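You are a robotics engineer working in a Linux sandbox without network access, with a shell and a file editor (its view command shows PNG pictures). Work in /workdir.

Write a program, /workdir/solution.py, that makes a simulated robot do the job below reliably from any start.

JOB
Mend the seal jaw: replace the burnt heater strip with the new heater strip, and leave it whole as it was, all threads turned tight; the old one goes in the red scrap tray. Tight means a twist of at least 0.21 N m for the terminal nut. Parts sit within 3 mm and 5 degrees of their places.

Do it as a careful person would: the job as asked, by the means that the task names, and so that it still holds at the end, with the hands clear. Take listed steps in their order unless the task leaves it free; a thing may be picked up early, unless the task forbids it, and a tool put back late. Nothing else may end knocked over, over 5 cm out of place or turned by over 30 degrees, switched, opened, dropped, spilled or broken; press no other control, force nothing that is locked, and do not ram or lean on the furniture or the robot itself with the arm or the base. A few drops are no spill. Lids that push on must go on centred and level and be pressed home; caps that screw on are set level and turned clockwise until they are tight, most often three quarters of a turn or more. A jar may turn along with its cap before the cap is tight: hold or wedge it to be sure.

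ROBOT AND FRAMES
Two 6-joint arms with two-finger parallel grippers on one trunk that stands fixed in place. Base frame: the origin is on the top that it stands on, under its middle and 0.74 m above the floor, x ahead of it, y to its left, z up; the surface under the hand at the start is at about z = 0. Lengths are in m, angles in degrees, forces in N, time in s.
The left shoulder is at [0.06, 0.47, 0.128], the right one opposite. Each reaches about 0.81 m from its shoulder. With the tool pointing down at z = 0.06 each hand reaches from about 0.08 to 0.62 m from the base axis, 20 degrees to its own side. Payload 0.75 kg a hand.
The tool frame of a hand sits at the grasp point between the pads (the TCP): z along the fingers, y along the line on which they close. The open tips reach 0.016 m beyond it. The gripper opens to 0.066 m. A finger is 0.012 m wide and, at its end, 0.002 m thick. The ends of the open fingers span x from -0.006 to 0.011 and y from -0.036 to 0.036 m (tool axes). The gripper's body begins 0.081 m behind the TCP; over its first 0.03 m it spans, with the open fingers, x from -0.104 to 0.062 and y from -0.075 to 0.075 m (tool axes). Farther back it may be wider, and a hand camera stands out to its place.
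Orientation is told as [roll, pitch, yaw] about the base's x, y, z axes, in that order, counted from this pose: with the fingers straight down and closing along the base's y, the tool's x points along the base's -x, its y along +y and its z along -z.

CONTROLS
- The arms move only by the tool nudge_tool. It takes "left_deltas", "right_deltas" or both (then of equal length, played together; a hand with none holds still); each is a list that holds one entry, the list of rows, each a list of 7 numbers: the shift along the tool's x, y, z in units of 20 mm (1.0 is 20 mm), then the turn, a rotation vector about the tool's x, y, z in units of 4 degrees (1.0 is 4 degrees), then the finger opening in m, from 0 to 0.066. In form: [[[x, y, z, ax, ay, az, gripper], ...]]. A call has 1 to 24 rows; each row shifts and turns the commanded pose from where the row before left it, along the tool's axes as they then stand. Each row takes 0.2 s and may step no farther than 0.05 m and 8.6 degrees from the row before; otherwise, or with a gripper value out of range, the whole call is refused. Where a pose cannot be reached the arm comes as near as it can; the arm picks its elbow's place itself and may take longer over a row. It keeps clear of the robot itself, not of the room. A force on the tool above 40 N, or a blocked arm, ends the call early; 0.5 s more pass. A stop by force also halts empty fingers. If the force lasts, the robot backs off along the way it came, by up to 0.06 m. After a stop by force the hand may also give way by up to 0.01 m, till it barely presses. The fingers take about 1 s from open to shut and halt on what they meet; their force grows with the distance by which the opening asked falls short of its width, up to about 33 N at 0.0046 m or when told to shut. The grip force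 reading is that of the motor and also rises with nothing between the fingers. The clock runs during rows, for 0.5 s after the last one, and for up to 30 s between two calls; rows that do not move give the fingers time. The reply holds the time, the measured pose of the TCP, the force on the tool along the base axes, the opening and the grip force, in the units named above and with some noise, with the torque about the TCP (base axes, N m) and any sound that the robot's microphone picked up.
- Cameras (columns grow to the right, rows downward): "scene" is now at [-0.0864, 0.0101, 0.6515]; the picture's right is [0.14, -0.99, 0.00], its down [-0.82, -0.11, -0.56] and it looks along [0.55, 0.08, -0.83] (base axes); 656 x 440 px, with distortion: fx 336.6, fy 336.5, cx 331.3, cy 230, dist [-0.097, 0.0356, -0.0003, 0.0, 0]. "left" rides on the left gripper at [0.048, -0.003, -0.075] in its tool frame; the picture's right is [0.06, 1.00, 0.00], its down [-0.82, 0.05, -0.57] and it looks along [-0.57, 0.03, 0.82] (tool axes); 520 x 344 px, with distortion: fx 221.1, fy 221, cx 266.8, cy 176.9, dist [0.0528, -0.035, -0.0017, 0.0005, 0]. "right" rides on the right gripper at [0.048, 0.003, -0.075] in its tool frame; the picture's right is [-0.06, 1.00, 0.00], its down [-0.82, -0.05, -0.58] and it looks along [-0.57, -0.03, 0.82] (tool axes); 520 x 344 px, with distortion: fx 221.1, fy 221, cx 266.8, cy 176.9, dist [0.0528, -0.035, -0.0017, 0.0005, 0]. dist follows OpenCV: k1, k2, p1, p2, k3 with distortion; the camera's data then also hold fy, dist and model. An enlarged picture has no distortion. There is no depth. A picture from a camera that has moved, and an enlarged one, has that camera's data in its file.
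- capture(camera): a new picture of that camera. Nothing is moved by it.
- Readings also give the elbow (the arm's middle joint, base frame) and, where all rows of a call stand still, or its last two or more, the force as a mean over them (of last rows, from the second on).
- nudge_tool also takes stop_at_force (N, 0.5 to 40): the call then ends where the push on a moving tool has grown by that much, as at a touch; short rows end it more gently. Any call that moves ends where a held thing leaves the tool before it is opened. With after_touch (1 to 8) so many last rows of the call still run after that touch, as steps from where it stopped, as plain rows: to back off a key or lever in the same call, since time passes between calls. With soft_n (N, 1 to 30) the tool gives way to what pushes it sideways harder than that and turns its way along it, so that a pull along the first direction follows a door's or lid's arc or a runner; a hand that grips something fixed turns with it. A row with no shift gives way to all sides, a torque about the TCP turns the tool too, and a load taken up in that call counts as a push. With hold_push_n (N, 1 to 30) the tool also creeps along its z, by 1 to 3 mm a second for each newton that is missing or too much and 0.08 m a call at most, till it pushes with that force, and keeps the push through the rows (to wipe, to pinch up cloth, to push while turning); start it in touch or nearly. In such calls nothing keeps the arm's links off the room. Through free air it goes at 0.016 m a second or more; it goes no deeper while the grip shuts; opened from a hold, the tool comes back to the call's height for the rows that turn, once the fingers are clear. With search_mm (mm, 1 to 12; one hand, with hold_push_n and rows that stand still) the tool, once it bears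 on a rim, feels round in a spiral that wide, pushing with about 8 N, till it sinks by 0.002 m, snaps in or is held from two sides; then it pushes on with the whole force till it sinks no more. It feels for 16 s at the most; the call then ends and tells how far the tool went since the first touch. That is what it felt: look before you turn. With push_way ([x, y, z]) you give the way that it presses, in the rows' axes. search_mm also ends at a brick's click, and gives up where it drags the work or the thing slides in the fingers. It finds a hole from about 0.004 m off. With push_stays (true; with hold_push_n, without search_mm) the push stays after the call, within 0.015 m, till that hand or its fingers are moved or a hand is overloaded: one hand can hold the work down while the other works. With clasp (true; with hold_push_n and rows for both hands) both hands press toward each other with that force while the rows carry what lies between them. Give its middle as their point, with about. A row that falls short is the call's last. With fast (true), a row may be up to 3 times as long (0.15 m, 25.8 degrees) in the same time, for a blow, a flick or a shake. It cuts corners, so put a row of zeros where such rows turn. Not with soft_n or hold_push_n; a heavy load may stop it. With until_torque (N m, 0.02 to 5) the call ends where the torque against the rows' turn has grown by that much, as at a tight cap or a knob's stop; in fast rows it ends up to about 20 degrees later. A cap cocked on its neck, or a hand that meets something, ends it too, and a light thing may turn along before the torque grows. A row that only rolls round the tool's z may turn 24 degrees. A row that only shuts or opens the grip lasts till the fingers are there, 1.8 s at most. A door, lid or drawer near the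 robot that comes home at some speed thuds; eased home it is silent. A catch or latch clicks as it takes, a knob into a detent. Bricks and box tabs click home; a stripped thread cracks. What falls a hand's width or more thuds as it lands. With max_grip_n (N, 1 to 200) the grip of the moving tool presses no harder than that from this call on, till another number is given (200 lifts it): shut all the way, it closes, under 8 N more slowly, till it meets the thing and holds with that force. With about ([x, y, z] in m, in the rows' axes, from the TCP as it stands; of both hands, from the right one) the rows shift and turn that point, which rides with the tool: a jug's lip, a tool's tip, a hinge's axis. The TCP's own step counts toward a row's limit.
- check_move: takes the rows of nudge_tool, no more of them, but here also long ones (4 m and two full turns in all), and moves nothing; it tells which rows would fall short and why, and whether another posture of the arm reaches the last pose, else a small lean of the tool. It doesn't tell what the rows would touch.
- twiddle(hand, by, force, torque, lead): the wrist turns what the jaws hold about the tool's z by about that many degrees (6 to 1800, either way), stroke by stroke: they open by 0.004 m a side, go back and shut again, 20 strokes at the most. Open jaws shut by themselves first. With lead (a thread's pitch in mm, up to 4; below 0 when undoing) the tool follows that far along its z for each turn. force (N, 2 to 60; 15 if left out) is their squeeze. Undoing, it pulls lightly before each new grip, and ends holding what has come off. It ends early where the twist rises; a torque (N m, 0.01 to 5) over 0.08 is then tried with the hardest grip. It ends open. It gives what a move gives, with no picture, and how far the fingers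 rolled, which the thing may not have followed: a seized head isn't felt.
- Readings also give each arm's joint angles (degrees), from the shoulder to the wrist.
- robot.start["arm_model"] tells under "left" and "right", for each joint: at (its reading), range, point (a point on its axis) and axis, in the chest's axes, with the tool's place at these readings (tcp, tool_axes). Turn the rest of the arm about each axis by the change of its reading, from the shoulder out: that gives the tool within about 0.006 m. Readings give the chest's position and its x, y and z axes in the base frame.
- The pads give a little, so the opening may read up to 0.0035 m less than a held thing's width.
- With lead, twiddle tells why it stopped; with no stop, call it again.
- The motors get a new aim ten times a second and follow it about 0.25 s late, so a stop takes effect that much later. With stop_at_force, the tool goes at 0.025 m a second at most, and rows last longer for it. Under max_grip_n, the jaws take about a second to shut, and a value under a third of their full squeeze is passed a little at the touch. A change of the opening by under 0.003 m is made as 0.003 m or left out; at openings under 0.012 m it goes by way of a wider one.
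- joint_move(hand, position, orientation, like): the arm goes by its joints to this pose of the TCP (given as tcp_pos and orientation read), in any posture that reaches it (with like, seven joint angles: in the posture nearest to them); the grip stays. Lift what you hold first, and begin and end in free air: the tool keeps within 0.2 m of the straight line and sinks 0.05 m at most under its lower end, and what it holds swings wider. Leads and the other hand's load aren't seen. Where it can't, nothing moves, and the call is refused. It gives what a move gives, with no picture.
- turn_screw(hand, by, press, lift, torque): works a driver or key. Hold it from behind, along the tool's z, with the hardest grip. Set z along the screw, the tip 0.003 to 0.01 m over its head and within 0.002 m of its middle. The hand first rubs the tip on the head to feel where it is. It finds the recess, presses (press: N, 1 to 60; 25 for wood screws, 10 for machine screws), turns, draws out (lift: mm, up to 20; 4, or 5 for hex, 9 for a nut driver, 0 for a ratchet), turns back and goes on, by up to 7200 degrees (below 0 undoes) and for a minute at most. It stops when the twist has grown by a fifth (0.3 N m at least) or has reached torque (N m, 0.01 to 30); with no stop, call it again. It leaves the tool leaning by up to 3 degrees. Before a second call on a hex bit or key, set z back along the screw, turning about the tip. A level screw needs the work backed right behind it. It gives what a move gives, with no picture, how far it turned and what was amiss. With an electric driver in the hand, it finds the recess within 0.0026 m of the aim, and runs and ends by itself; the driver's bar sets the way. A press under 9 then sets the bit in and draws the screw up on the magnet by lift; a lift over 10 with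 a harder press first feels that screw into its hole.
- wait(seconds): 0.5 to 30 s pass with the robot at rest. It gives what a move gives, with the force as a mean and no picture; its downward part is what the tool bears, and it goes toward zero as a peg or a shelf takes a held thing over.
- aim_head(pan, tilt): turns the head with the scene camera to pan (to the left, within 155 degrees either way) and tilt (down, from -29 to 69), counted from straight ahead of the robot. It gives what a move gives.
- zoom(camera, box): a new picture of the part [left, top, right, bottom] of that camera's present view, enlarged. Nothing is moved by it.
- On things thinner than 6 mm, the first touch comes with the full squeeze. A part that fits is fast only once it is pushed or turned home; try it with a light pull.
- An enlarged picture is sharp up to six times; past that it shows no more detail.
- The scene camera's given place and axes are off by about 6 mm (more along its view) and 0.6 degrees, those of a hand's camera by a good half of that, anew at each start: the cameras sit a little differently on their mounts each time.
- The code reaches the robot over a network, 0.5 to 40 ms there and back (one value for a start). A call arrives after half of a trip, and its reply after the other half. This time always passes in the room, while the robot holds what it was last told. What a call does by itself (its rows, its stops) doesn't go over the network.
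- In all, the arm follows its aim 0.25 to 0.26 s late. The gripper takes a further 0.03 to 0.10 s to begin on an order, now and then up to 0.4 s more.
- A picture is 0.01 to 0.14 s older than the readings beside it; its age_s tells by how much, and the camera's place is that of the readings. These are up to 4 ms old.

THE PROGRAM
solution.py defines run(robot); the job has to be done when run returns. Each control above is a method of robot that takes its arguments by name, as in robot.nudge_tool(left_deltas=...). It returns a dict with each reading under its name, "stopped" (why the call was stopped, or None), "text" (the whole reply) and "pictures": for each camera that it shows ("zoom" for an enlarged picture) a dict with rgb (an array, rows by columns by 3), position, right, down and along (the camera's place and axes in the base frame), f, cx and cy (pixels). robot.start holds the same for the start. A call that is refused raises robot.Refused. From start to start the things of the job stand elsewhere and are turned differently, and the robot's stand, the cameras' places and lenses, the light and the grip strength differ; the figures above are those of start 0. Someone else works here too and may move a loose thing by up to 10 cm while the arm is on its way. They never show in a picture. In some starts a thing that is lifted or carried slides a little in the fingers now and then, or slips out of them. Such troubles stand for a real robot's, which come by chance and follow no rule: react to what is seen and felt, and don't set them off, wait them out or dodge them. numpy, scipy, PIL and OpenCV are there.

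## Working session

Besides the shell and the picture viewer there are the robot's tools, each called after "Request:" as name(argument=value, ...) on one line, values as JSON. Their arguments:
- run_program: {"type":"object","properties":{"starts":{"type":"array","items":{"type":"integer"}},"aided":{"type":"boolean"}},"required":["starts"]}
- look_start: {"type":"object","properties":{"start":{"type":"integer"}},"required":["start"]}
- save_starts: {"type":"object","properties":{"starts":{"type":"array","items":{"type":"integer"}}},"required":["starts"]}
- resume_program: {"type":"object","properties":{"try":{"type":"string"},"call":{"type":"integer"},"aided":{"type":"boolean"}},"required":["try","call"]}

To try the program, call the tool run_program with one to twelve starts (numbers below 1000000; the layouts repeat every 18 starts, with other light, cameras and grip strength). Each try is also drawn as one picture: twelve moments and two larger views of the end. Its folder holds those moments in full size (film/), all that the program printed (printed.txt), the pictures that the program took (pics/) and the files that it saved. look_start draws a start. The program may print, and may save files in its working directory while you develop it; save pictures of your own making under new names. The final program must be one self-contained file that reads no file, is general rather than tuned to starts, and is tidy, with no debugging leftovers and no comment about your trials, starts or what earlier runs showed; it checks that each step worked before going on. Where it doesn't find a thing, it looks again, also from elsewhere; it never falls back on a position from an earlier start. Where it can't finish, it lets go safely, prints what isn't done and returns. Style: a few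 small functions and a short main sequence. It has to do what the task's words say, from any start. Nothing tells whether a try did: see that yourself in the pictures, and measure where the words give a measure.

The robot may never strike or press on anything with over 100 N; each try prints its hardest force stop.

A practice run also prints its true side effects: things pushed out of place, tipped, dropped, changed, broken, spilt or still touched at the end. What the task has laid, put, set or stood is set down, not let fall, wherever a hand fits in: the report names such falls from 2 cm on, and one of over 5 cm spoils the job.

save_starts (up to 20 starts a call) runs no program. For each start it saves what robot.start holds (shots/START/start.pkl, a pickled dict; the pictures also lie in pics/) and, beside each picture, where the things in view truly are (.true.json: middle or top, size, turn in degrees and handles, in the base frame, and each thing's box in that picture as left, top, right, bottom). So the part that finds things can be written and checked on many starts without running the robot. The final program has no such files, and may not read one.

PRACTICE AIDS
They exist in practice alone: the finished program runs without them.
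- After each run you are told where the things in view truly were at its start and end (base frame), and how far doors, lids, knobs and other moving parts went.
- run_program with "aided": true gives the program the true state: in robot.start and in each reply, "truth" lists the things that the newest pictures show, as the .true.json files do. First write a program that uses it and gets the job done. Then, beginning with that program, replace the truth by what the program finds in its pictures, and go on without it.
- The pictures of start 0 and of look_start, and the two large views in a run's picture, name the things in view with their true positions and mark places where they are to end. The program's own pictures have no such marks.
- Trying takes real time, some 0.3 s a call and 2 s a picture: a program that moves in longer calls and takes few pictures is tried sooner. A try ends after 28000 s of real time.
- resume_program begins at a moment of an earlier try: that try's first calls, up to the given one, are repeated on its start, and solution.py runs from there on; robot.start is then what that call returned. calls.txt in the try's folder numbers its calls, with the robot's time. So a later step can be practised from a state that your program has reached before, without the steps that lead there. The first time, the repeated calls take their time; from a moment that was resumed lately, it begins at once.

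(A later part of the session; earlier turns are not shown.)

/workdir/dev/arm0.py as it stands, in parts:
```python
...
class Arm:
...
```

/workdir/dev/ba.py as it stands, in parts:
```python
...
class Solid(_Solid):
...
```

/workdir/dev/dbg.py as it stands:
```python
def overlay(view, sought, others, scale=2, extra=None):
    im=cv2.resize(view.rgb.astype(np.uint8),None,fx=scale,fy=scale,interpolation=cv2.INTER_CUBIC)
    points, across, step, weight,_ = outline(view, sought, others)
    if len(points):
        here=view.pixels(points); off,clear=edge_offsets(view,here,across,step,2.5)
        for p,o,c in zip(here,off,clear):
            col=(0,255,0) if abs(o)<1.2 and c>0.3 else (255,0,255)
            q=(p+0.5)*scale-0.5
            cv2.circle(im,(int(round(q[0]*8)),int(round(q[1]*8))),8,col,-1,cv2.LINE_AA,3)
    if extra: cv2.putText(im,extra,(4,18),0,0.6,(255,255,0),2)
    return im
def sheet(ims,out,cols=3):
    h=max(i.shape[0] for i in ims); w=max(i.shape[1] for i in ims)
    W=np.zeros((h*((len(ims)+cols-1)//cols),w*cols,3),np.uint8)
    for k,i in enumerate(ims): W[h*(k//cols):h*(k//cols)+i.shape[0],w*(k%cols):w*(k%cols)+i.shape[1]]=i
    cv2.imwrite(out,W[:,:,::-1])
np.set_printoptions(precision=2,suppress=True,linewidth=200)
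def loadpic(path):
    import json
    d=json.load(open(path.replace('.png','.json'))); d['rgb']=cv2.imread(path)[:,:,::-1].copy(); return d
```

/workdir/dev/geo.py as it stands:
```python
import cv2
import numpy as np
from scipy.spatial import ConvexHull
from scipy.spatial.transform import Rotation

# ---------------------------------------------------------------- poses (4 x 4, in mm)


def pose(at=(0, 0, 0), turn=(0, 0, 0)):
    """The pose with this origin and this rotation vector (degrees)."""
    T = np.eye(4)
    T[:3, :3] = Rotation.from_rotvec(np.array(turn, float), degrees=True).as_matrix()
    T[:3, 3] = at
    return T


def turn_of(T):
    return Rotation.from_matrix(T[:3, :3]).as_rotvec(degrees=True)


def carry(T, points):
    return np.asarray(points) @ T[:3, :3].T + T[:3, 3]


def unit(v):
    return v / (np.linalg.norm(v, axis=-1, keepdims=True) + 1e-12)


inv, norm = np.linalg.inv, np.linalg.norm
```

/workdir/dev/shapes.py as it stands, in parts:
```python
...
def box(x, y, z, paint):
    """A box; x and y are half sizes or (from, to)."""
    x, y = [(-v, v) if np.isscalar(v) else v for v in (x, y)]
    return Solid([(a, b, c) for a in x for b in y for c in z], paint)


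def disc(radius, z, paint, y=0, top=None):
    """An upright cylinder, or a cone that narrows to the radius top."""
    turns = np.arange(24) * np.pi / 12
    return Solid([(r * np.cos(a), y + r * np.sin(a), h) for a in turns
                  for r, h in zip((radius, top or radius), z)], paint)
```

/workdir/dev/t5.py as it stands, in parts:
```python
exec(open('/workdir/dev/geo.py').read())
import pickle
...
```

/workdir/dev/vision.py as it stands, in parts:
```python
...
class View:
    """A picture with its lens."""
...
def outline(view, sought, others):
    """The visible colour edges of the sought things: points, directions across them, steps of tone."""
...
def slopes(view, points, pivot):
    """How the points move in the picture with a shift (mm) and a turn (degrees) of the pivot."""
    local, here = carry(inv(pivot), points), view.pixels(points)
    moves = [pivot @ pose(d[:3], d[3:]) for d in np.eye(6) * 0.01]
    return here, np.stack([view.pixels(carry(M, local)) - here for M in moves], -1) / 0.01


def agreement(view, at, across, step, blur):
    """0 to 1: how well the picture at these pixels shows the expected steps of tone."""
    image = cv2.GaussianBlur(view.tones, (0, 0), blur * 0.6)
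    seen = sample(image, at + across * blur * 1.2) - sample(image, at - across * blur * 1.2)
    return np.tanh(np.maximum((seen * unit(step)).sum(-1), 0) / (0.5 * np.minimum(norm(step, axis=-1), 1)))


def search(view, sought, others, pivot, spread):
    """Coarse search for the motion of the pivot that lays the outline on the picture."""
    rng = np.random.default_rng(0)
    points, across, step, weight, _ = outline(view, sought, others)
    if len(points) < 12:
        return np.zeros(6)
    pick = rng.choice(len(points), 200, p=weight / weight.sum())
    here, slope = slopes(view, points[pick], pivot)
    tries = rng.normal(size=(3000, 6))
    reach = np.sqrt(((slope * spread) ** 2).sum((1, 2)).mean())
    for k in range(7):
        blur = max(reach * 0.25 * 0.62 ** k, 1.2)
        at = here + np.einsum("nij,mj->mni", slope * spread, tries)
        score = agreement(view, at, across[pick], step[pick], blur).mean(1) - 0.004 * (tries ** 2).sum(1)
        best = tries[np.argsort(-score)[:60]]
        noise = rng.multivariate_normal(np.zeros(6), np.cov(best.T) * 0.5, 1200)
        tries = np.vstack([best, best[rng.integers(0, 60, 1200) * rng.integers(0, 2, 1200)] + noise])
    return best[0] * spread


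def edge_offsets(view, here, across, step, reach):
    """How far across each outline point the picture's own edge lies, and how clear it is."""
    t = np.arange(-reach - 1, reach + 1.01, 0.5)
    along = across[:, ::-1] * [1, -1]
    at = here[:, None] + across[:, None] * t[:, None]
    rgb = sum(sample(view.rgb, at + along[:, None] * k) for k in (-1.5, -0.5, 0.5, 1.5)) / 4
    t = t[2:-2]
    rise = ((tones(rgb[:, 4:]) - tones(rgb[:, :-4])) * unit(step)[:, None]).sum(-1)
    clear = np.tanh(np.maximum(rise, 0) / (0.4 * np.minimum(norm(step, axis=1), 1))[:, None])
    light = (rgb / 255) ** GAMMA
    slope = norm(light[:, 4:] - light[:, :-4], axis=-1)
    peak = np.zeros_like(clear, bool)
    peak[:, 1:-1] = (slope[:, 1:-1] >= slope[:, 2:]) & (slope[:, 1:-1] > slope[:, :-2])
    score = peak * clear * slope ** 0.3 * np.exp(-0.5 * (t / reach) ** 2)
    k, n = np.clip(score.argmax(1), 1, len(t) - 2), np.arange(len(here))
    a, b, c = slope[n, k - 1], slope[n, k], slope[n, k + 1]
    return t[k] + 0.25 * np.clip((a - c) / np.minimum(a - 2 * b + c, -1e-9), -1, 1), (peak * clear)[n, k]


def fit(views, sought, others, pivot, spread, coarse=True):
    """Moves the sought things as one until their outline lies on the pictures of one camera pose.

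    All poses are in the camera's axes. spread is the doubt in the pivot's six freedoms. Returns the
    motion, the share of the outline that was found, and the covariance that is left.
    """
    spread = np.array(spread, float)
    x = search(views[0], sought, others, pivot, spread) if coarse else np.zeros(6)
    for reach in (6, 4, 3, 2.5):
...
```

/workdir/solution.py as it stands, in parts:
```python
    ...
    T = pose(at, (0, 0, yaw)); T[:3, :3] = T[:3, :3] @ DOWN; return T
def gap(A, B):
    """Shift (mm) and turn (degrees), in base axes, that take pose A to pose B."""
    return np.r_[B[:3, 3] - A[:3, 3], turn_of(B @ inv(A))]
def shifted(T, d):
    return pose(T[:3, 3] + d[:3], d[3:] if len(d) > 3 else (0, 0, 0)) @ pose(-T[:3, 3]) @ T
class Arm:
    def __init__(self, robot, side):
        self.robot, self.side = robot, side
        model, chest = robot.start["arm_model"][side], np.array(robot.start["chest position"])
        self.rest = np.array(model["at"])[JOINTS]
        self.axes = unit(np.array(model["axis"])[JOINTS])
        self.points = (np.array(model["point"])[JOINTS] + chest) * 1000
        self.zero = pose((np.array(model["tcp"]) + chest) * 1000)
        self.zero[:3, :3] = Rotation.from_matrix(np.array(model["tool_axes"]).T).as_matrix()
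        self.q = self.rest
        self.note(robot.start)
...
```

```bash
cd /workdir; cat > dev/t8.py <<'EOF'
for f in ('geo','shapes','vision','dbg','arm0'): exec(open(f'/workdir/dev/{f}.py').read())
import pickle
def fingers(o,paint='finger'):
    c=[(5,0,16),(-5,0,16),(5,1.4,16),(-5,1.4,16),(-21.7,4.7,-30),(14.5,21,-30),(14.5,4.7,-30),(-21.7,21,-30)]
    base=[(-24,4,-22),(18,4,-22),(-24,60,-22),(18,60,-22),(-34,6,-60),(22,6,-60),(-34,60,-60),(22,60,-60)]
    return [Solid([(x,s*(o/2+y),z) for x,y,z in c],paint) for s in (-1,1)]+[Solid([(x,s*(o/2+y),z) for x,y,z in base],'unknown') for s in (-1,1)]
class Rb: pass
ims=[];out={'left':[],'right':[]}
for i in range(18):
    rb=Rb(); rb.start=pickle.load(open(f'/workdir/shots/{i}/start.pkl','rb'))
    for side in ('left','right'):
        A=Arm(rb,side); v=View(rb.start['pictures'][side]); T=inv(A.mount); S=fingers(66)
        M,share,cov=fit([v],[(S,T)],[],T,[3,3,3,.4,.4,.4])
        m=inv(M@T); d=m@inv(A.mount)
        print(i,side[0],'%.2f'%share,'told',A.mount[:3,3],'seen',m[:3,3],turn_of(d),np.sqrt(np.diag(cov))[:3])
        if share>.7: out[side].append(np.r_[A.mount[:3,3],m[:3,3]])
        if i<6: ims.append(overlay(v,[(S,M@T)],[],1))
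for s in out: print(s,np.mean(out[s],0),np.std(out[s],0))
sheet(ims,'/workdir/pics/m.png',4)
EOF
python3 dev/t8.py
```

```text
0 l 0.99 told [ 47.04  -2.88 -74.73] seen [ 45.37  -3.03 -82.65] [-0.2  -0.07  0.15] [0.14 0.15 0.4 ]
0 r 0.99 told [ 47.6    2.02 -74.66] seen [ 43.72   0.29 -70.88] [-0.21 -0.06  0.3 ] [0.11 0.14 0.3 ]
1 l 0.88 told [ 48.45  -3.2  -74.73] seen [ 44.23  -5.82 -73.22] [ 0.05 -0.07 -0.33] [0.14 0.16 0.4 ]
1 r 0.98 told [ 48.62   3.21 -74.73] seen [ 44.72   0.43 -75.34] [-0.07  0.02  0.05] [0.12 0.14 0.32]
2 l 0.97 told [ 47.9   -2.21 -74.54] seen [ 44.83  -3.29 -76.52] [-0.28 -0.09  0.12] [0.13 0.15 0.36]
2 r 1.00 told [ 47.24   3.51 -74.65] seen [ 46.51   7.79 -73.33] [-0.02 -0.08  0.01] [0.12 0.14 0.33]
3 l 0.79 told [ 47.52  -3.53 -74.72] seen [ 43.24  -1.18 -76.86] [-0.03  0.01  0.  ] [0.19 0.2  0.56]
3 r 0.99 told [ 48.08   2.58 -74.72] seen [ 38.13   7.41 -70.12] [-0.05  0.    0.09] [0.1  0.12 0.28]
4 l 1.00 told [ 49.06  -3.09 -74.84] seen [ 43.81  -0.9  -73.84] [-0.21 -0.02  0.13] [0.11 0.14 0.31]
4 r 1.00 told [ 48.14   3.71 -74.72] seen [ 37.02   1.3  -68.89] [-0.02 -0.08  0.17] [0.09 0.12 0.25]
5 l 0.92 told [ 47.84  -2.15 -74.92] seen [ 50.29  -0.46 -77.64] [-0.09 -0.08 -0.11] [0.15 0.16 0.4 ]
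5 r 0.99 told [ 47.33   3.14 -74.63] seen [ 40.48   5.42 -71.43] [ 0.05 -0.12 -0.13] [0.11 0.13 0.32]
6 l 0.94 told [ 47.65  -1.6  -75.01] seen [ 41.75   1.49 -74.98] [-0.06 -0.06 -0.  ] [0.12 0.14 0.35]
6 r 0.99 told [ 47.22   2.54 -74.61] seen [ 40.26   4.37 -69.93] [ 0.   -0.17  0.22] [0.1  0.13 0.29]
7 l 0.98 told [ 48.64  -2.83 -75.02] seen [ 41.05   0.19 -70.7 ] [-0.11 -0.1  -0.06] [0.11 0.14 0.33]
7 r 1.00 told [ 47.79   3.65 -74.61] seen [ 42.49   6.65 -70.92] [ 0.01 -0.11  0.17] [0.11 0.13 0.29]
8 l 0.99 told [ 48.31  -2.21 -74.8 ] seen [ 41.3   -3.2  -74.29] [-0.09 -0.18  0.12] [0.11 0.14 0.32]
8 r 0.99 told [ 47.56   3.23 -74.65] seen [ 44.56   0.17 -76.04] [ 0.09 -0.06 -0.09] [0.12 0.14 0.32]
9 l 0.94 told [ 47.27  -1.9  -74.94] seen [ 43.51  -7.7  -73.3 ] [-0.03 -0.03  0.01] [0.11 0.14 0.33]
9 r 1.00 told [ 46.94   2.61 -74.82] seen [ 44.99   1.19 -75.89] [-0.1  -0.17  0.12] [0.12 0.14 0.34]
10 l 1.00 told [ 47.43  -1.98 -74.82] seen [ 46.13  -3.78 -80.85] [-0.08 -0.09 -0.07] [0.13 0.15 0.38]
10 r 0.97 told [ 47.34   2.84 -74.61] seen [ 44.52   7.66 -74.72] [ 0.2  -0.1  -0.19] [0.12 0.15 0.34]
11 l 0.89 told [ 48.73  -3.54 -74.73] seen [ 40.18  -0.46 -76.5 ] [-0.32 -0.11  0.13] [0.12 0.15 0.36]
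11 r 1.00 told [ 48.34   3.32 -74.63] seen [ 38.51   3.89 -72.27] [ 0.09 -0.06  0.04] [0.1  0.13 0.29]
12 l 0.98 told [ 47.76  -3.63 -74.75] seen [ 43.81  -6.82 -73.82] [-0.12 -0.   -0.01] [0.12 0.14 0.32]
12 r 0.68 told [ 48.21   2.26 -74.5 ] seen [ 38.98   1.85 -73.32] [ 0.06  0.11 -0.31] [0.21 0.24 0.63]
13 l 0.99 told [ 48.93  -3.08 -74.73] seen [ 46.27  -7.78 -80.95] [ 0.15  0.05 -0.3 ] [0.14 0.15 0.39]
13 r 0.99 told [ 48.62   3.4  -74.9 ] seen [ 43.14   2.01 -75.52] [ 0.08 -0.13  0.02] [0.12 0.14 0.34]
14 l 0.96 told [ 48.44  -1.84 -74.91] seen [ 46.71  -4.05 -77.93] [ 0.15 -0.14 -0.29] [0.14 0.16 0.38]
14 r 1.00 told [ 47.43   3.83 -74.94] seen [ 39.71  -2.63 -66.21] [ 0.09 -0.06 -0.07] [0.09 0.12 0.25]
15 l 0.97 told [ 48.66  -2.62 -74.63] seen [ 43.99  -4.08 -75.95] [-0.06 -0.11 -0.04] [0.13 0.15 0.36]
15 r 0.99 told [ 48.07   3.75 -74.85] seen [ 52.32   3.95 -78.43] [-0.07 -0.05  0.1 ] [0.15 0.16 0.4 ]
16 l 0.91 told [ 47.78  -2.03 -74.46] seen [ 43.83  -5.03 -73.33] [-0.1  -0.04 -0.02] [0.13 0.15 0.37]
16 r 1.00 told [ 47.68   2.56 -74.52] seen [ 45.1    4.09 -77.73] [-0.13 -0.06  0.22] [0.12 0.14 0.35]
17 l 0.97 told [ 47.61  -3.65 -75.13] seen [ 45.73  -3.96 -77.05] [ 0.02 -0.07 -0.26] [0.13 0.15 0.36]
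17 r 1.00 told [ 48.61   2.05 -74.48] seen [ 43.21   3.5  -72.13] [ 0.09 -0.04  0.06] [0.11 0.14 0.31]
left [ 48.06  -2.67 -74.8   44.22  -3.33 -76.13] [0.59 0.67 0.17 2.33 2.63 3.02]
right [ 47.8    3.06 -74.69  42.9    3.38 -72.93] [0.52 0.56 0.12 3.6  2.94 3.23]
```

View /workdir/pics/m.png

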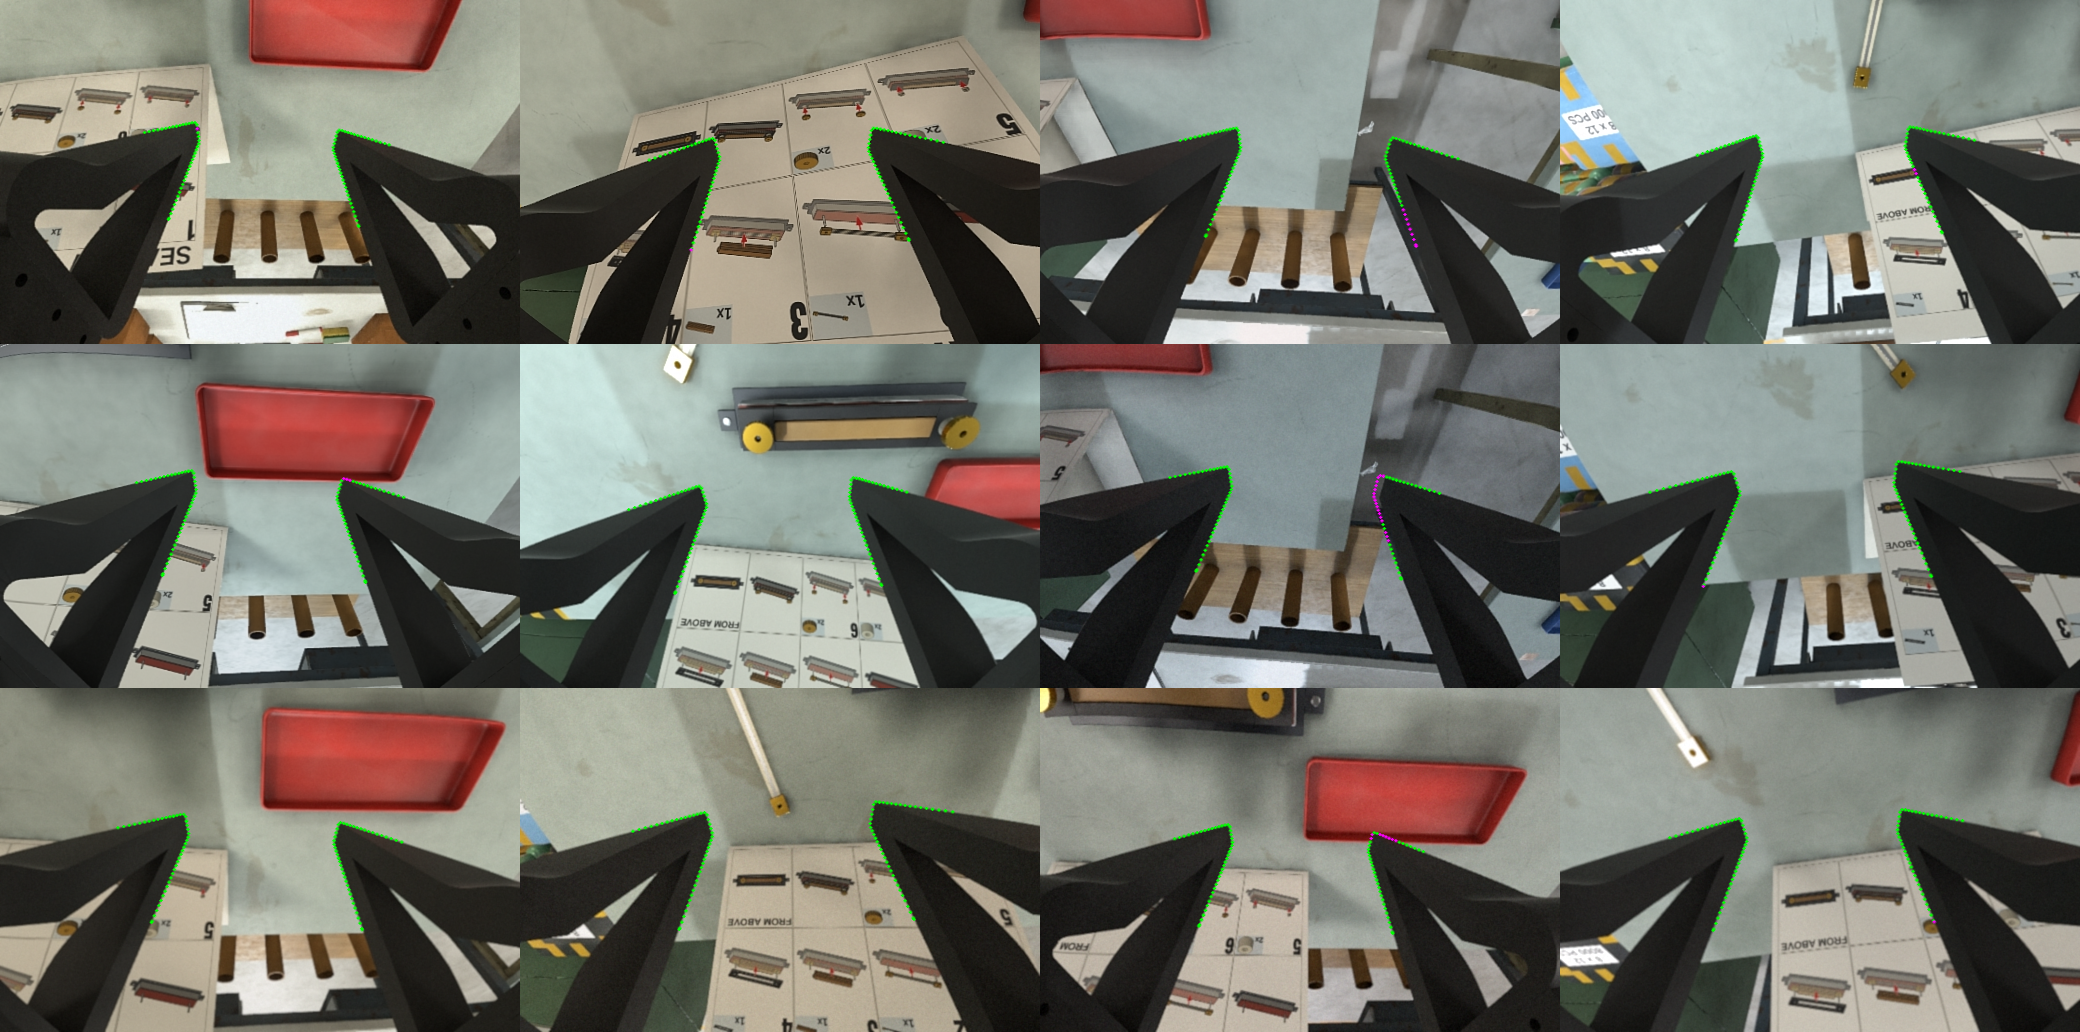

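```bash
cd /workdir
python3 - <<'EOF'
s=open('dev/vision.py').read()
a=s.index('def search('); b=s.index('def edge_offsets'); c=s.index('def fit(')
search='''def search(view, sought, others, pivot, doubt):
    """Coarse search for the motion of the pivot that lays the outline on the picture."""
    rng = np.random.default_rng(0)
    points, across, step, weight, _ = outline(view, sought, others)
    if len(points) < 12:
        return np.zeros(6)
    pick = rng.choice(len(points), 200, p=weight / weight.sum())
    here, slope = slopes(view, points[pick], pivot)
    root = np.linalg.cholesky(doubt)
    slope, tries = slope @ root, rng.normal(size=(3000, 6))
    reach = np.sqrt((slope ** 2).sum((1, 2)).mean())
    for k in range(7):
        blur = max(reach * 0.25 * 0.62 ** k, 1.2)
        at = here + (tries @ slope.reshape(-1, 6).T).reshape(len(tries), -1, 2)
        score = agreement(view, at, across[pick], step[pick], blur).mean(1) - 0.004 * (tries ** 2).sum(1)
        best = tries[np.argsort(-score)[:60]]
        noise = rng.multivariate_normal(np.zeros(6), np.cov(best.T) * 0.5, 1200)
        tries = np.vstack([best, best[rng.integers(0, 60, 1200) * rng.integers(0, 2, 1200)] + noise])
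    return root @ best[0]


'''
fit='''def fit(views, sought, others, pivot, doubt, coarse=True):
    """Moves the sought things as one until their outline lies on the pictures of one camera pose.

    All poses are in the camera's axes; doubt is the covariance of the pivot's shift and turn.
    Returns that shift and turn, the share of the outline that was found, and the doubt that is left.
    """
    x = search(views[0], sought, others, pivot, doubt) if coarse else np.zeros(6)
    for reach in (6, 4, 3, 2.5):
        moved, rows = pivot @ pose(x[:3], x[3:]), [np.zeros((0, 9))]
        now = [(shape, moved @ inv(pivot) @ T) for shape, T in sought]
        for view in views:
            points, across, step, weight, _ = outline(view, now, others)
            if len(points):
                here, slope = slopes(view, points, moved)
                off, clear = edge_offsets(view, here, across, step, reach)
                rows.append(np.c_[np.einsum("ni,nij->nj", across, slope), off, clear, weight])
        rows = np.vstack(rows)
        if len(rows) < 12:
            return np.zeros(6), 0.0, doubt
        A, (off, clear, weight), dx = rows[:, :6], rows[:, 6:].T, np.zeros(6)
        for _ in range(6):
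            w = 0.5 * weight * clear / (1 + ((off - A @ dx) / (reach / 3.5)) ** 2) ** 2
            left = inv(A.T * w @ A + inv(doubt))
            dx = left @ (A.T @ (w * off) - inv(doubt) @ x)
        step = pose(x[:3], x[3:]) @ pose(dx[:3], dx[3:])
        x = np.r_[step[:3, 3], turn_of(step)]
    return x, np.average((abs(off - A @ dx) < 1.5) & (clear > 0.3), weights=weight), left

'''
open('dev/vision.py','w').write(s[:a]+search+s[b:c]+fit)
s=open('dev/geo.py').read()
s=s.replace("inv, norm = np.linalg.inv, np.linalg.norm\n",'''def gap(A, B):
    """Shift and turn, in base axes, that take pose A to pose B."""
    return np.r_[B[:3, 3] - A[:3, 3], turn_of(B @ inv(A))]


def shifted(T, by):
    """Pose T shifted in base axes and, with six numbers, turned about its own origin."""
    return pose(T[:3, 3] + by[:3], by[3:] if len(by) > 3 else (0, 0, 0)) @ pose(-T[:3, 3]) @ T


def spread(*sigmas):
    return np.diag(np.array(sigmas, float) ** 2)


''').replace("from scipy.spatial.transform import Rotation\n","from scipy.spatial.transform import Rotation\n\ninv, norm = np.linalg.inv, np.linalg.norm\n")
open('dev/geo.py','w').write(s)
EOF
cat > dev/parts.py <<'EOF'

def fingers(opening, paint="unknown"):
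    tip = [(x, y, 16) for x in (-1, 9) for y in (0, 1.4)] + [(x, y, -30) for x in (-17.7, 18.5) for y in (4.7, 21)]
    root = [(x, y, z) for x, z in ((-20, -22), (22, -22), (-30, -60), (26, -60)) for y in (4, 60)]
    if paint == "unknown":
        tip = [(x + np.sign(x - 4), y + (1 if y in (1.4, 21) else -0.7), z + 1) for x, y, z in tip]
    return [Solid([(x, side * (opening / 2 + y), z) for x, y, z in corners], colour)
            for side in (-1, 1) for corners, colour in ((tip, paint), (root, "unknown"))]


BASE = [box(34.4, 134.4, (0, 6.5), "plate"), box(11.6, 155.6, (0, 8.5), "plate"), box(22, 123.8, (6.5, 32.5), "body"),
        box(22, 123.8, (32.5, 36), "rubber")]
BASE += [s for y in (-1, 1) for s in (disc(4.5, (8.5, 10.5), "steel", 146 * y), disc(3, (36, 72), "steel", 100 * y))]
STRIP = [box(7.5, 86, (0, 4), "mica")] + [s for y in (-100, 100) for s in (box(11, (y - 14, y + 14), (0, 10), "brass"), disc(3.5, (9, 10.02), "hole", y))]
BURNT = [box(7.5, 86, (0, 4), "soot")] + STRIP[1:]
COVER = [box(18, 84, (0, 10), "cover"), box(9.7, 83.6, (10, 20.7), "cover")]
FRAME = [box(x, 84.5, (0, 8), "frame") for x in ((-22, -10.5), (10.5, 22))] + [box(22, y, (0, 8), "frame") for y in ((-122, -84.5), (84.5, 122))]
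BUSH = [disc(8.8, (0, 12), "ceramic"), disc(3.6, (11, 12.02), "hole")]
NUT = [disc(8.8, (0, 5), "brass"), disc(14.85, (5, 14.8), "brass"), disc(3.4, (14, 14.82), "hole")]

EOF
cat > dev/arm.py <<'EOF'
# ---------------------------------------------------------------- an arm with its camera

DOWN = pose(turn=(0, 180, 0))
JOINTS = [0, 1, 3, 4, 5, 6]


class Arm:
    """Moves in spite of joint friction, and learns from sightings how far its readings are off."""

    def __init__(self, robot, side):
        self.robot, self.side, self.sign = robot, side, 1 if side == "left" else -1
        model, chest = robot.start["arm_model"][side], np.array(robot.start["chest position"])
        self.rest = np.array(model["at"])[JOINTS]
        self.axes = unit(np.array(model["axis"])[JOINTS])
        self.points = (np.array(model["point"])[JOINTS] + chest) * 1000
        self.zero = pose((np.array(model["tcp"]) + chest) * 1000)
        self.zero[:3, :3] = Rotation.from_matrix(np.array(model["tool_axes"]).T).as_matrix()
        self.lag = np.array([[-0.18, -1.0, -0.4, -0.1, -0.28, -0.3], [0.1, 0.45, 0.42, 0.2, 0.15, 0.2]])
        self.error = np.zeros(14)
        self.doubt = spread(0.7, 0.7, 0.7, 2, 2, 3, 0.5, 0.5, 6, 6, 3, 0.6, 0.6, 0.6)
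        self.note(robot.start)
        self.sent, self.grip = self.read, 66.0
        self.mount = self.told_mount = inv(self.read) @ View(robot.start["pictures"][side]).told

    def chain(self, q):
        """The tool's pose at these joint angles, its Jacobian, and the weight on shoulder and elbow."""
        T, axes, points = np.eye(4), [], []
        for axis, point, angle in zip(self.axes, self.points, q - self.rest):
            axes.append(T[:3, :3] @ axis)
            points.append(carry(T, point))
            T = T @ pose(point, axis * angle) @ pose(-point)
        T = T @ self.zero
        J = np.c_[np.cross(axes, T[:3, 3] - points) * np.pi / 180, axes].T
        return T, J, J[2, 1:3] / 8

    def true(self, q):
        """The tool's true pose at these readings, and how it depends on the errors.

        The errors are six joint offsets, two sags, a shift of the arm's foot and one of its tool.
        """
        load = self.chain(q)[2]
        T, J, _ = self.chain(q + self.error[:6] + np.r_[0, self.error[6:8] * load, 0, 0, 0])
        T = pose(self.error[8:11]) @ T @ pose(self.error[11:])
        return T, np.c_[J, J[:, 1:3] * load, np.eye(6, 3), np.eye(6, 3) @ T[:3, :3]]

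    def solve(self, goal, q, model):
        """The joint angles near q at which the model gives this pose; None if there are none."""
        for _ in range(25):
            T, J = model(q)[:2]
            step = np.linalg.lstsq(J[:, :6], gap(T, goal), rcond=1e-6)[0]
            q = q + step * min(1, 15 / (abs(step).max() + 1e-9))
            if abs(step).max() < 0.005:
                return q
        return None

    @property
    def tool(self):
        return self.true(self.q)[0]

    def note(self, reply):
        self.reply, self.opening = reply, reply[self.side + "_opening"] * 1000
        turn = Rotation.from_euler("xyz", reply[self.side + "_orientation"], degrees=True)
        self.read = pose(np.array(reply[self.side + "_tcp_pos"]) * 1000, turn.as_rotvec(degrees=True)) @ DOWN
        q = np.array(reply[self.side + "_joint angles"])[JOINTS]
        exact = self.solve(self.read, q, self.chain)
        self.q = q if exact is None else exact

    def send(self, aims, **options):
        """Commands these poses, one a row."""
        for k in range(0, len(aims), 24):
            steps = [inv(a) @ b for a, b in zip([self.sent] + aims[k:], aims[k:k + 24])]
            rows = [[*map(float, np.r_[s[:3, 3] / 20, turn_of(s) / 4]), self.grip / 1000] for s in steps]
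            self.sent = aims[k:k + 24][-1]
            self.note(self.robot.nudge_tool(**{self.side + "_deltas": [rows]}, **options))
            if self.reply["stopped"] or "out of reach" in self.reply["text"]:
                print("!!", self.reply["text"])
                return self.regain()

    def regain(self):
        """After a move that the robot ended by itself, makes the commanded pose a known one again."""
        self.sent = self.chain(self.q + self.lag.mean(0))[0]
        angles = Rotation.from_matrix((self.sent @ DOWN)[:3, :3]).as_euler("xyz", degrees=True)
        self.note(self.robot.joint_move(hand=self.side, position=(self.sent[:3, 3] / 1000).tolist(),
                                        orientation=angles.tolist(), like=self.reply[self.side + "_joint angles"]))

    def move(self, goal, step=35, free=True):
        """Goes straight to a true pose, each joint told to lead by its friction; returns what is missing."""
        start, q, aims = self.tool, self.q, []
        whole = gap(start, goal)
        n = int(max(norm(whole[:3]) / step, norm(whole[3:]) / 6)) + 1
        for k in range(1, n + 1):
            before, q = q, self.solve(shifted(start, whole * k / n), q, self.true)
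            way = np.tanh((q - before) * n / 0.06)
            aims.append(self.chain(q + self.lag.mean(0) + way * (self.lag[1] - self.lag[0]) / 2)[0])
        self.send(aims + aims[-1:] * 2 + [self.chain(q + self.lag.mean(0))[0]])
        for j in np.nonzero((abs(way) > 0.8) & free)[0]:
            self.lag[int(way[j] > 0), j] += 0.4 * np.clip(q[j] - self.q[j], -0.3, 0.3)
        self.doubt[:6, :6] += np.eye(6) * 0.2 ** 2 * (norm(whole[:3]) / 100 + norm(whole[3:]) / 90)
        return gap(self.tool, goal)

    def settle(self, goal, within=0.5, step=35):
        for _ in range(6):
            miss = self.move(goal, step)
            if norm(miss[:2]) < within and abs(miss[2]) < 1.5 * within and norm(miss[3:]) < within:
                break
        return miss

    def squeeze(self, opening, **options):
        self.grip = float(opening)
        self.send([self.sent], **options)

    def picture(self, box=None):
        reply = self.robot.zoom(camera=self.side, box=box) if box else self.robot.capture(camera=self.side)
        view = View(next(iter(reply["pictures"].values())))
        q = self.solve(view.told @ inv(self.told_mount), self.q, self.chain)
        self.q = self.q if q is None else q
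        return view

    def calibrate(self):
        """Finds where the camera sits on the hand from where it sees the fingertips."""
        views = [self.picture(), self.picture([150, 90, 380, 242])]
        hand = inv(self.mount)
        x, share, _ = fit(views, [(fingers(self.opening, "finger"), hand)], [], hand, spread(3, 3, 3, 0.3, 0.3, 0.3))
        if share > 0.75:
            self.mount = inv(hand @ pose(x[:3], x[3:]))
        return share > 0.75

    def sight(self, views, fixed, others, near):
        """Corrects the arm's errors by pictures of fixed things round the point near."""
        tool, H = self.true(self.q)
        to_camera, pivot = inv(tool @ self.mount), pose(near)
        H = np.block([[np.eye(3), np.cross(near - tool[:3, 3], np.eye(3)).T * -np.pi / 180],
                      [np.zeros((3, 3)), np.eye(3)]]) @ -H
        doubt = H @ self.doubt @ H.T + spread(0.2, 0.2, 0.3, 0.3, 0.3, 0.1)
        seen = [[(shape, to_camera @ T) for shape, T in group] for group in (fixed, others)]
        x, share, left = fit(views, *seen, to_camera @ pivot, doubt)
        DEBUG(self, "sight", views, seen, to_camera @ pivot, x, share, left)
        if share > 0.6:
            gain = self.doubt @ H.T @ inv(doubt)
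            self.error = self.error + gain @ x
            self.doubt = self.doubt - gain @ (doubt - left) @ gain.T
        return share > 0.6

EOF
cat > dev/devlog.py <<'EOF'
import pickle
LOG=[]; SHEET=[]
def DEBUG(arm,tag,views,seen,pivot,x,share,left):
    M=pivot@pose(x[:3],x[3:])@inv(pivot)
    print(f'  [{len(LOG)}] t={arm.reply["time"] if arm else 0} {tag} share {share:.2f} x',x,'sd',np.sqrt(np.diag(left)))
    LOG.append(dict(tag=tag,side=arm and arm.side,views=[dict(v.__dict__,rgb=v.rgb.astype(np.uint8),tones=None) for v in views],
        seen=[[(NAMES.get(id(s),'?'),T) for s,T in g] for g in seen],M=M,pivot=pivot,x=x,share=share,left=left,
        q=arm and arm.q,mount=arm and arm.mount,tool=arm and arm.tool,opening=arm and arm.opening))
    cv2.imwrite(f'fit{len(LOG)-1:03d}_{tag.replace(" ","_")}.jpg',np.hstack([overlay(v,[(s,M@T) for s,T in seen[0]],seen[1],1,f'{len(LOG)-1} {tag} {share:.2f}') for v in views])[:,:,::-1],[1,92])
def dump(robot,**kw):
    pickle.dump(dict(log=LOG,start=dict(robot.start),**kw),open('log.pkl','wb'))
def truth(r,*names):
    for t in r.get('truth') or []:
        if any(n in t['name'] for n in names) and 'centre' in t: print('     truth',t['name'],t['centre'],t['yaw'],t['tilt'])
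def said(r): return [l for l in r['text'].split('\n') if not l.startswith(('left_','right_','chest','head'))]
NAMES={id(v):k for k,v in globals().items() if k.isupper() and isinstance(v,list) and v and isinstance(v[0],Solid)}
EOF
cat > dev/e1.py <<'EOF'
def hand(at,yaw): return pose(at,(0,0,yaw))@DOWN
def run(robot):
    R=Arm(robot,'right'); L=Arm(robot,'left')
    J=np.array([t for t in robot.start['truth'] if t['name']=='clamp frame'][0]['centre'])*[1000,1000,0]
    W={'base':(BASE,pose(J)),'strip':(BURNT,pose(J+[0,0,36])),'cover':(COVER,pose(J+[0,0,36])),'frame':(FRAME,pose(J+[0,0,46]))}
    for s in (-1,1): W['bush',s]=(BUSH,pose(J+[0,100*s,54])); W['nut',s]=(NUT,pose(J+[0,100*s,66]))
    def sight(A,near,zoom=[170,60,360,300]):
        return A.sight([A.picture(),A.picture(zoom)],list(W.values()),[(fingers(A.opening),A.tool)],near)
    L.move(hand([250,360,250],0)); R.move(hand([250,-360,250],0))
    A=R;s=-1; N=J+[0,100*s,66]
    A.move(hand(N+[0,0,100],-90*s)); print(A.calibrate(),A.mount[:3,3])
    sight(A,N); A.move(hand(N+[0,0,50],-90*s)); sight(A,N); print(A.error)
    G=hand(N+[0,0,19],-90*s); print(A.settle(G)); sight(A,N); print(A.settle(G)); print(A.error)
    for k in range(8):
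        r=robot.twiddle(hand=A.side,by=-360,force=25,torque=1.0,lead=-1.0); A.note(r)
        print(said(r),r['stopped'],gap(G,A.tool),A.opening,r['right_grip_force'])
        r=robot.capture(camera=A.side); truth(r,'nut')
        if 'off' in r['text'] or 'off' in A.reply['text']: break
    A.regain(); print(said(A.reply),gap(G,A.tool),A.opening)
    dump(robot)
EOF
cat > build.sh <<'EOF'
#!/bin/bash
# usage: build.sh main.py  -> dev build with logging
cd /workdir/dev; cat geo.py shapes.py parts.py vision.py arm.py dbg.py devlog.py "$@" > ../solution.py
EOF
chmod +x build.sh; ./build.sh e1.py; python3 -c "import solution"
```

```text
(no output)
```

Request:
run_program(starts=[4], aided=true)

```text
start 4: the program crashed; ended at 10 s after 7 calls; force stops 0; side effects: none; picture: runs/007_start4/film.png
truly, at the start (base frame, m): new heater strip middle [0.311, -0.311, 0.005], turned -165.0 degrees; seal cover middle [0.25, -0.05, 0.047], turned -90.0 degrees; clamp frame middle [0.25, -0.05, 0.05], turned -90.0 degrees; terminal nut middle [0.25, 0.05, 0.073], turned -90.0 degrees; terminal nut middle [0.25, -0.15, 0.073], turned -90.0 degrees; red scrap tray top [0.36, 0.23, 0.004], turned -90.0 degrees; red scrap tray middle [0.36, 0.23, 0.015], turned -90.0 degrees; leaflet middle [0.58, -0.176, 0.133], turned -93.0 degrees
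truly, at the end (base frame, m): new heater strip middle [0.311, -0.311, 0.005], turned -165.0 degrees; seal cover middle [0.25, -0.05, 0.047], turned -90.0 degrees; clamp frame middle [0.25, -0.05, 0.05], turned -90.0 degrees; ceramic bush middle [0.25, 0.05, 0.06], turned -90.0 degrees; terminal nut middle [0.25, 0.05, 0.073], turned -90.0 degrees; terminal nut middle [0.25, -0.15, 0.073], turned -90.0 degrees; red scrap tray top [0.36, 0.23, 0.004], turned -90.0 degrees; red scrap tray middle [0.36, 0.23, 0.015], turned -90.0 degrees; leaflet middle [0.58, -0.176, 0.133], turned -93.0 degrees
True [ 41.01   1.3  -68.73]
  [0] t=9.2 sight share 0.98 x [-1.6   3.87  2.32  0.65  0.11  1.81] sd [0.12 0.16 0.5  0.15 0.12 0.06]
Traceback (most recent call last):
  File "solution.py", line 464, in run
    sight(A,N); A.move(hand(N+[0,0,50],-90*s)); sight(A,N); print(A.error)
    ~~~~~^^^^^
  File "solution.py", line 460, in sight
    return A.sight([A.picture(),A.picture(zoom)],list(W.values()),[(fingers(A.opening),A.tool)],near)
           ~~~~~~~^^^^^^^^^^^^^^^^^^^^^^^^^^^^^^^^^^^^^^^^^^^^^^^^^^^^^^^^^^^^^^^^^^^^^^^^^^^^^^^^^^^
  File "solution.py", line 410, in sight
    DEBUG(self, "sight", views, seen, to_camera @ pivot, x, share, left)
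    ~~~~~^^^^^^^^^^^^^^^^^^^^^^^^^^^^^^^^^^^^^^^^^^^^^^^^^^^^^^^^^^^^^^^
  File "solution.py", line 445, in DEBUG
    cv2.imwrite(f'fit{len(LOG)-1:03d}_{tag.replace(" ","_")}.jpg',np.hstack([overlay(v,[(s,M@T) for s,T in seen[0]],seen[1],1,f'{len(LOG)-1} {tag} {share:.2f}') for v in views])[:,:,::-1],[1,92])
                                                                  ~~~~~~~~~^^^^^^^^^^^^^^^^^^^^^^^^^^^^^^^^^^^^^^^^^^^^^^^^^^^^^^^^^^^^^^^^^^^^^^^^^^^^^^^^^^^^^^^^^^^^^^^^^^^^^^
ValueError: all the input array dimensions except for the concatenation axis must match exactly, but along dimension 0, the array at index 0 has size 344 and the array at index 1 has size 347
```

```bash
cd /workdir; python3 - <<'EOF'
s=open('dev/devlog.py').read()
a=s.index("    cv2.imwrite(f'fit"); b=s.index("def dump")
s=s[:a]+"""    sheet([overlay(v,[(s,M@T) for s,T in seen[0]],seen[1],1,f'{len(LOG)-1} {tag} {share:.2f}') for v in views],f'fit{len(LOG)-1:03d}.jpg',len(views))
"""+s[b:]
open('dev/devlog.py','w').write(s)
EOF
./build.sh e1.py; file runs/007_start4/pics/*zoom.png
```

```text
bash: file: command not found
```

Request:
run_program(starts=[4], aided=true)

```text
start 4: the program ran to its end; ended at 557 s after 37 calls; force stops 0; side effects: none; picture: runs/008_start4/film.png
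truly, at the start (base frame, m): new heater strip middle [0.311, -0.311, 0.005], turned -165.0 degrees; seal cover middle [0.25, -0.05, 0.047], turned -90.0 degrees; clamp frame middle [0.25, -0.05, 0.05], turned -90.0 degrees; terminal nut middle [0.25, 0.05, 0.073], turned -90.0 degrees; terminal nut middle [0.25, -0.15, 0.073], turned -90.0 degrees; red scrap tray top [0.36, 0.23, 0.004], turned -90.0 degrees; red scrap tray middle [0.36, 0.23, 0.015], turned -90.0 degrees; leaflet middle [0.58, -0.176, 0.133], turned -93.0 degrees
truly, at the end (base frame, m): new heater strip middle [0.311, -0.311, 0.005], turned -165.0 degrees; seal cover middle [0.249, -0.049, 0.047], turned -90.0 degrees; clamp frame middle [0.25, -0.05, 0.05], turned -90.0 degrees; ceramic bush middle [0.251, -0.15, 0.06], turned -90.0 degrees; terminal nut middle [0.25, 0.05, 0.073], turned -90.0 degrees; terminal nut middle [0.25, -0.15, 0.078], turned -16.0 degrees; burnt heater strip middle [0.25, -0.05, 0.041], turned -90.0 degrees; red scrap tray top [0.36, 0.23, 0.004], turned -90.0 degrees; red scrap tray middle [0.36, 0.23, 0.015], turned -90.0 degrees; leaflet middle [0.58, -0.176, 0.133], turned -93.0 degrees
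 3.96  2.31  0.64  0.11  1.83] sd [0.12 0.16 0.5  0.15 0.12 0.06]
  [1] t=12.3 sight share 0.96 x [ 0.02 -0.8  -0.91  0.24 -0.   -0.04] sd [0.07 0.11 0.27 0.09 0.08 0.04]
[-0.09  0.08  0.04 -0.49  0.43  1.79 -0.03 -0.04  0.31  0.52 -0.4  -0.01 -0.    0.02]
[0.33 1.47 1.41 0.14 0.06 0.07]
  [2] t=21.6 sight share 0.94 x [ 0.05 -0.12 -0.59  0.26 -0.03 -0.01] sd [0.06 0.07 0.18 0.09 0.07 0.04]
[-0.02  0.22  0.2   0.03  0.05  0.05]
[-0.07  0.    0.07 -0.54  0.54  1.82 -0.03 -0.06  0.54  1.14 -0.18 -0.01 -0.    0.01]
['time: 69.9', 'fingers rolled: -123.0', 'strokes: 5', 'stopped: the arm has no room for the strokes'] the arm has no room for the strokes [ -1.48  -0.74  -0.29  -0.44  -0.03 136.25] 29.1 22.9
     truth terminal nut [0.25, 0.05, 0.073] -90.0 0
     truth terminal nut [0.25, -0.15, 0.074] 35.0 0
['time: 139.3', 'fingers rolled: -41.0', 'strokes: 4'] None [ -1.75   0.57 -11.43  -1.66   0.42 114.55] 65.69999999999999 0.1
     truth terminal nut [0.25, 0.05, 0.073] -90.0 0
     truth terminal nut [0.25, -0.15, 0.074] 73.0 0
['time: 205.2', 'fingers rolled: -247.0', 'strokes: 5'] None [ -1.94  -1.13 -11.73  -2.22   0.28 124.24] 63.2 0.0
     truth terminal nut [0.25, 0.05, 0.073] -90.0 0
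     truth terminal nut [0.25, -0.15, 0.075] -45.0 0
['time: 280.4', 'fingers rolled: -320.0', 'strokes: 4'] None [ -0.02  -0.04 -10.79  -2.21   1.39 121.43] 66.0 0.1
     truth terminal nut [0.25, 0.05, 0.073] -90.0 0
     truth terminal nut [0.25, -0.15, 0.075] -84.0 0
['time: 372.7', 'fingers rolled: -360.0', 'strokes: 5'] None [  6.44 -15.54 -13.46  -4.17   3.55 124.89] 63.5 0.1
     truth terminal nut [0.25, 0.05, 0.073] -90.0 0
     truth terminal nut [0.25, -0.15, 0.076] -74.0 0
['time: 437.5', 'fingers rolled: -15.0', 'strokes: 3'] None [ -6.12  -2.81 -10.58  -3.85   2.63 105.98] 65.4 0.1
     truth terminal nut [0.25, 0.05, 0.073] -90.0 0
     truth terminal nut [0.25, -0.15, 0.076] -57.0 0
['time: 483.7', 'fingers rolled: -63.0', 'strokes: 4', 'stopped: the arm has no room for the strokes'] the arm has no room for the strokes [ -2.82  -1.92 -10.29  -4.17   3.08 125.48] 25.7 22.4
     truth terminal nut [0.25, 0.05, 0.073] -90.0 0
     truth terminal nut [0.25, -0.15, 0.077] 5.0 0
['time: 555.7', 'fingers rolled: -360.0', 'strokes: 5'] None [ -0.34  -0.33 -10.71  -3.96   2.94 132.79] 66.0 0.0
     truth terminal nut [0.25, 0.05, 0.073] -90.0 0
     truth terminal nut [0.25, -0.15, 0.078] -16.0 0
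['time: 556.5'] [ -0.54  -0.03 -10.82  -3.77   2.73 132.79] 66.0
```

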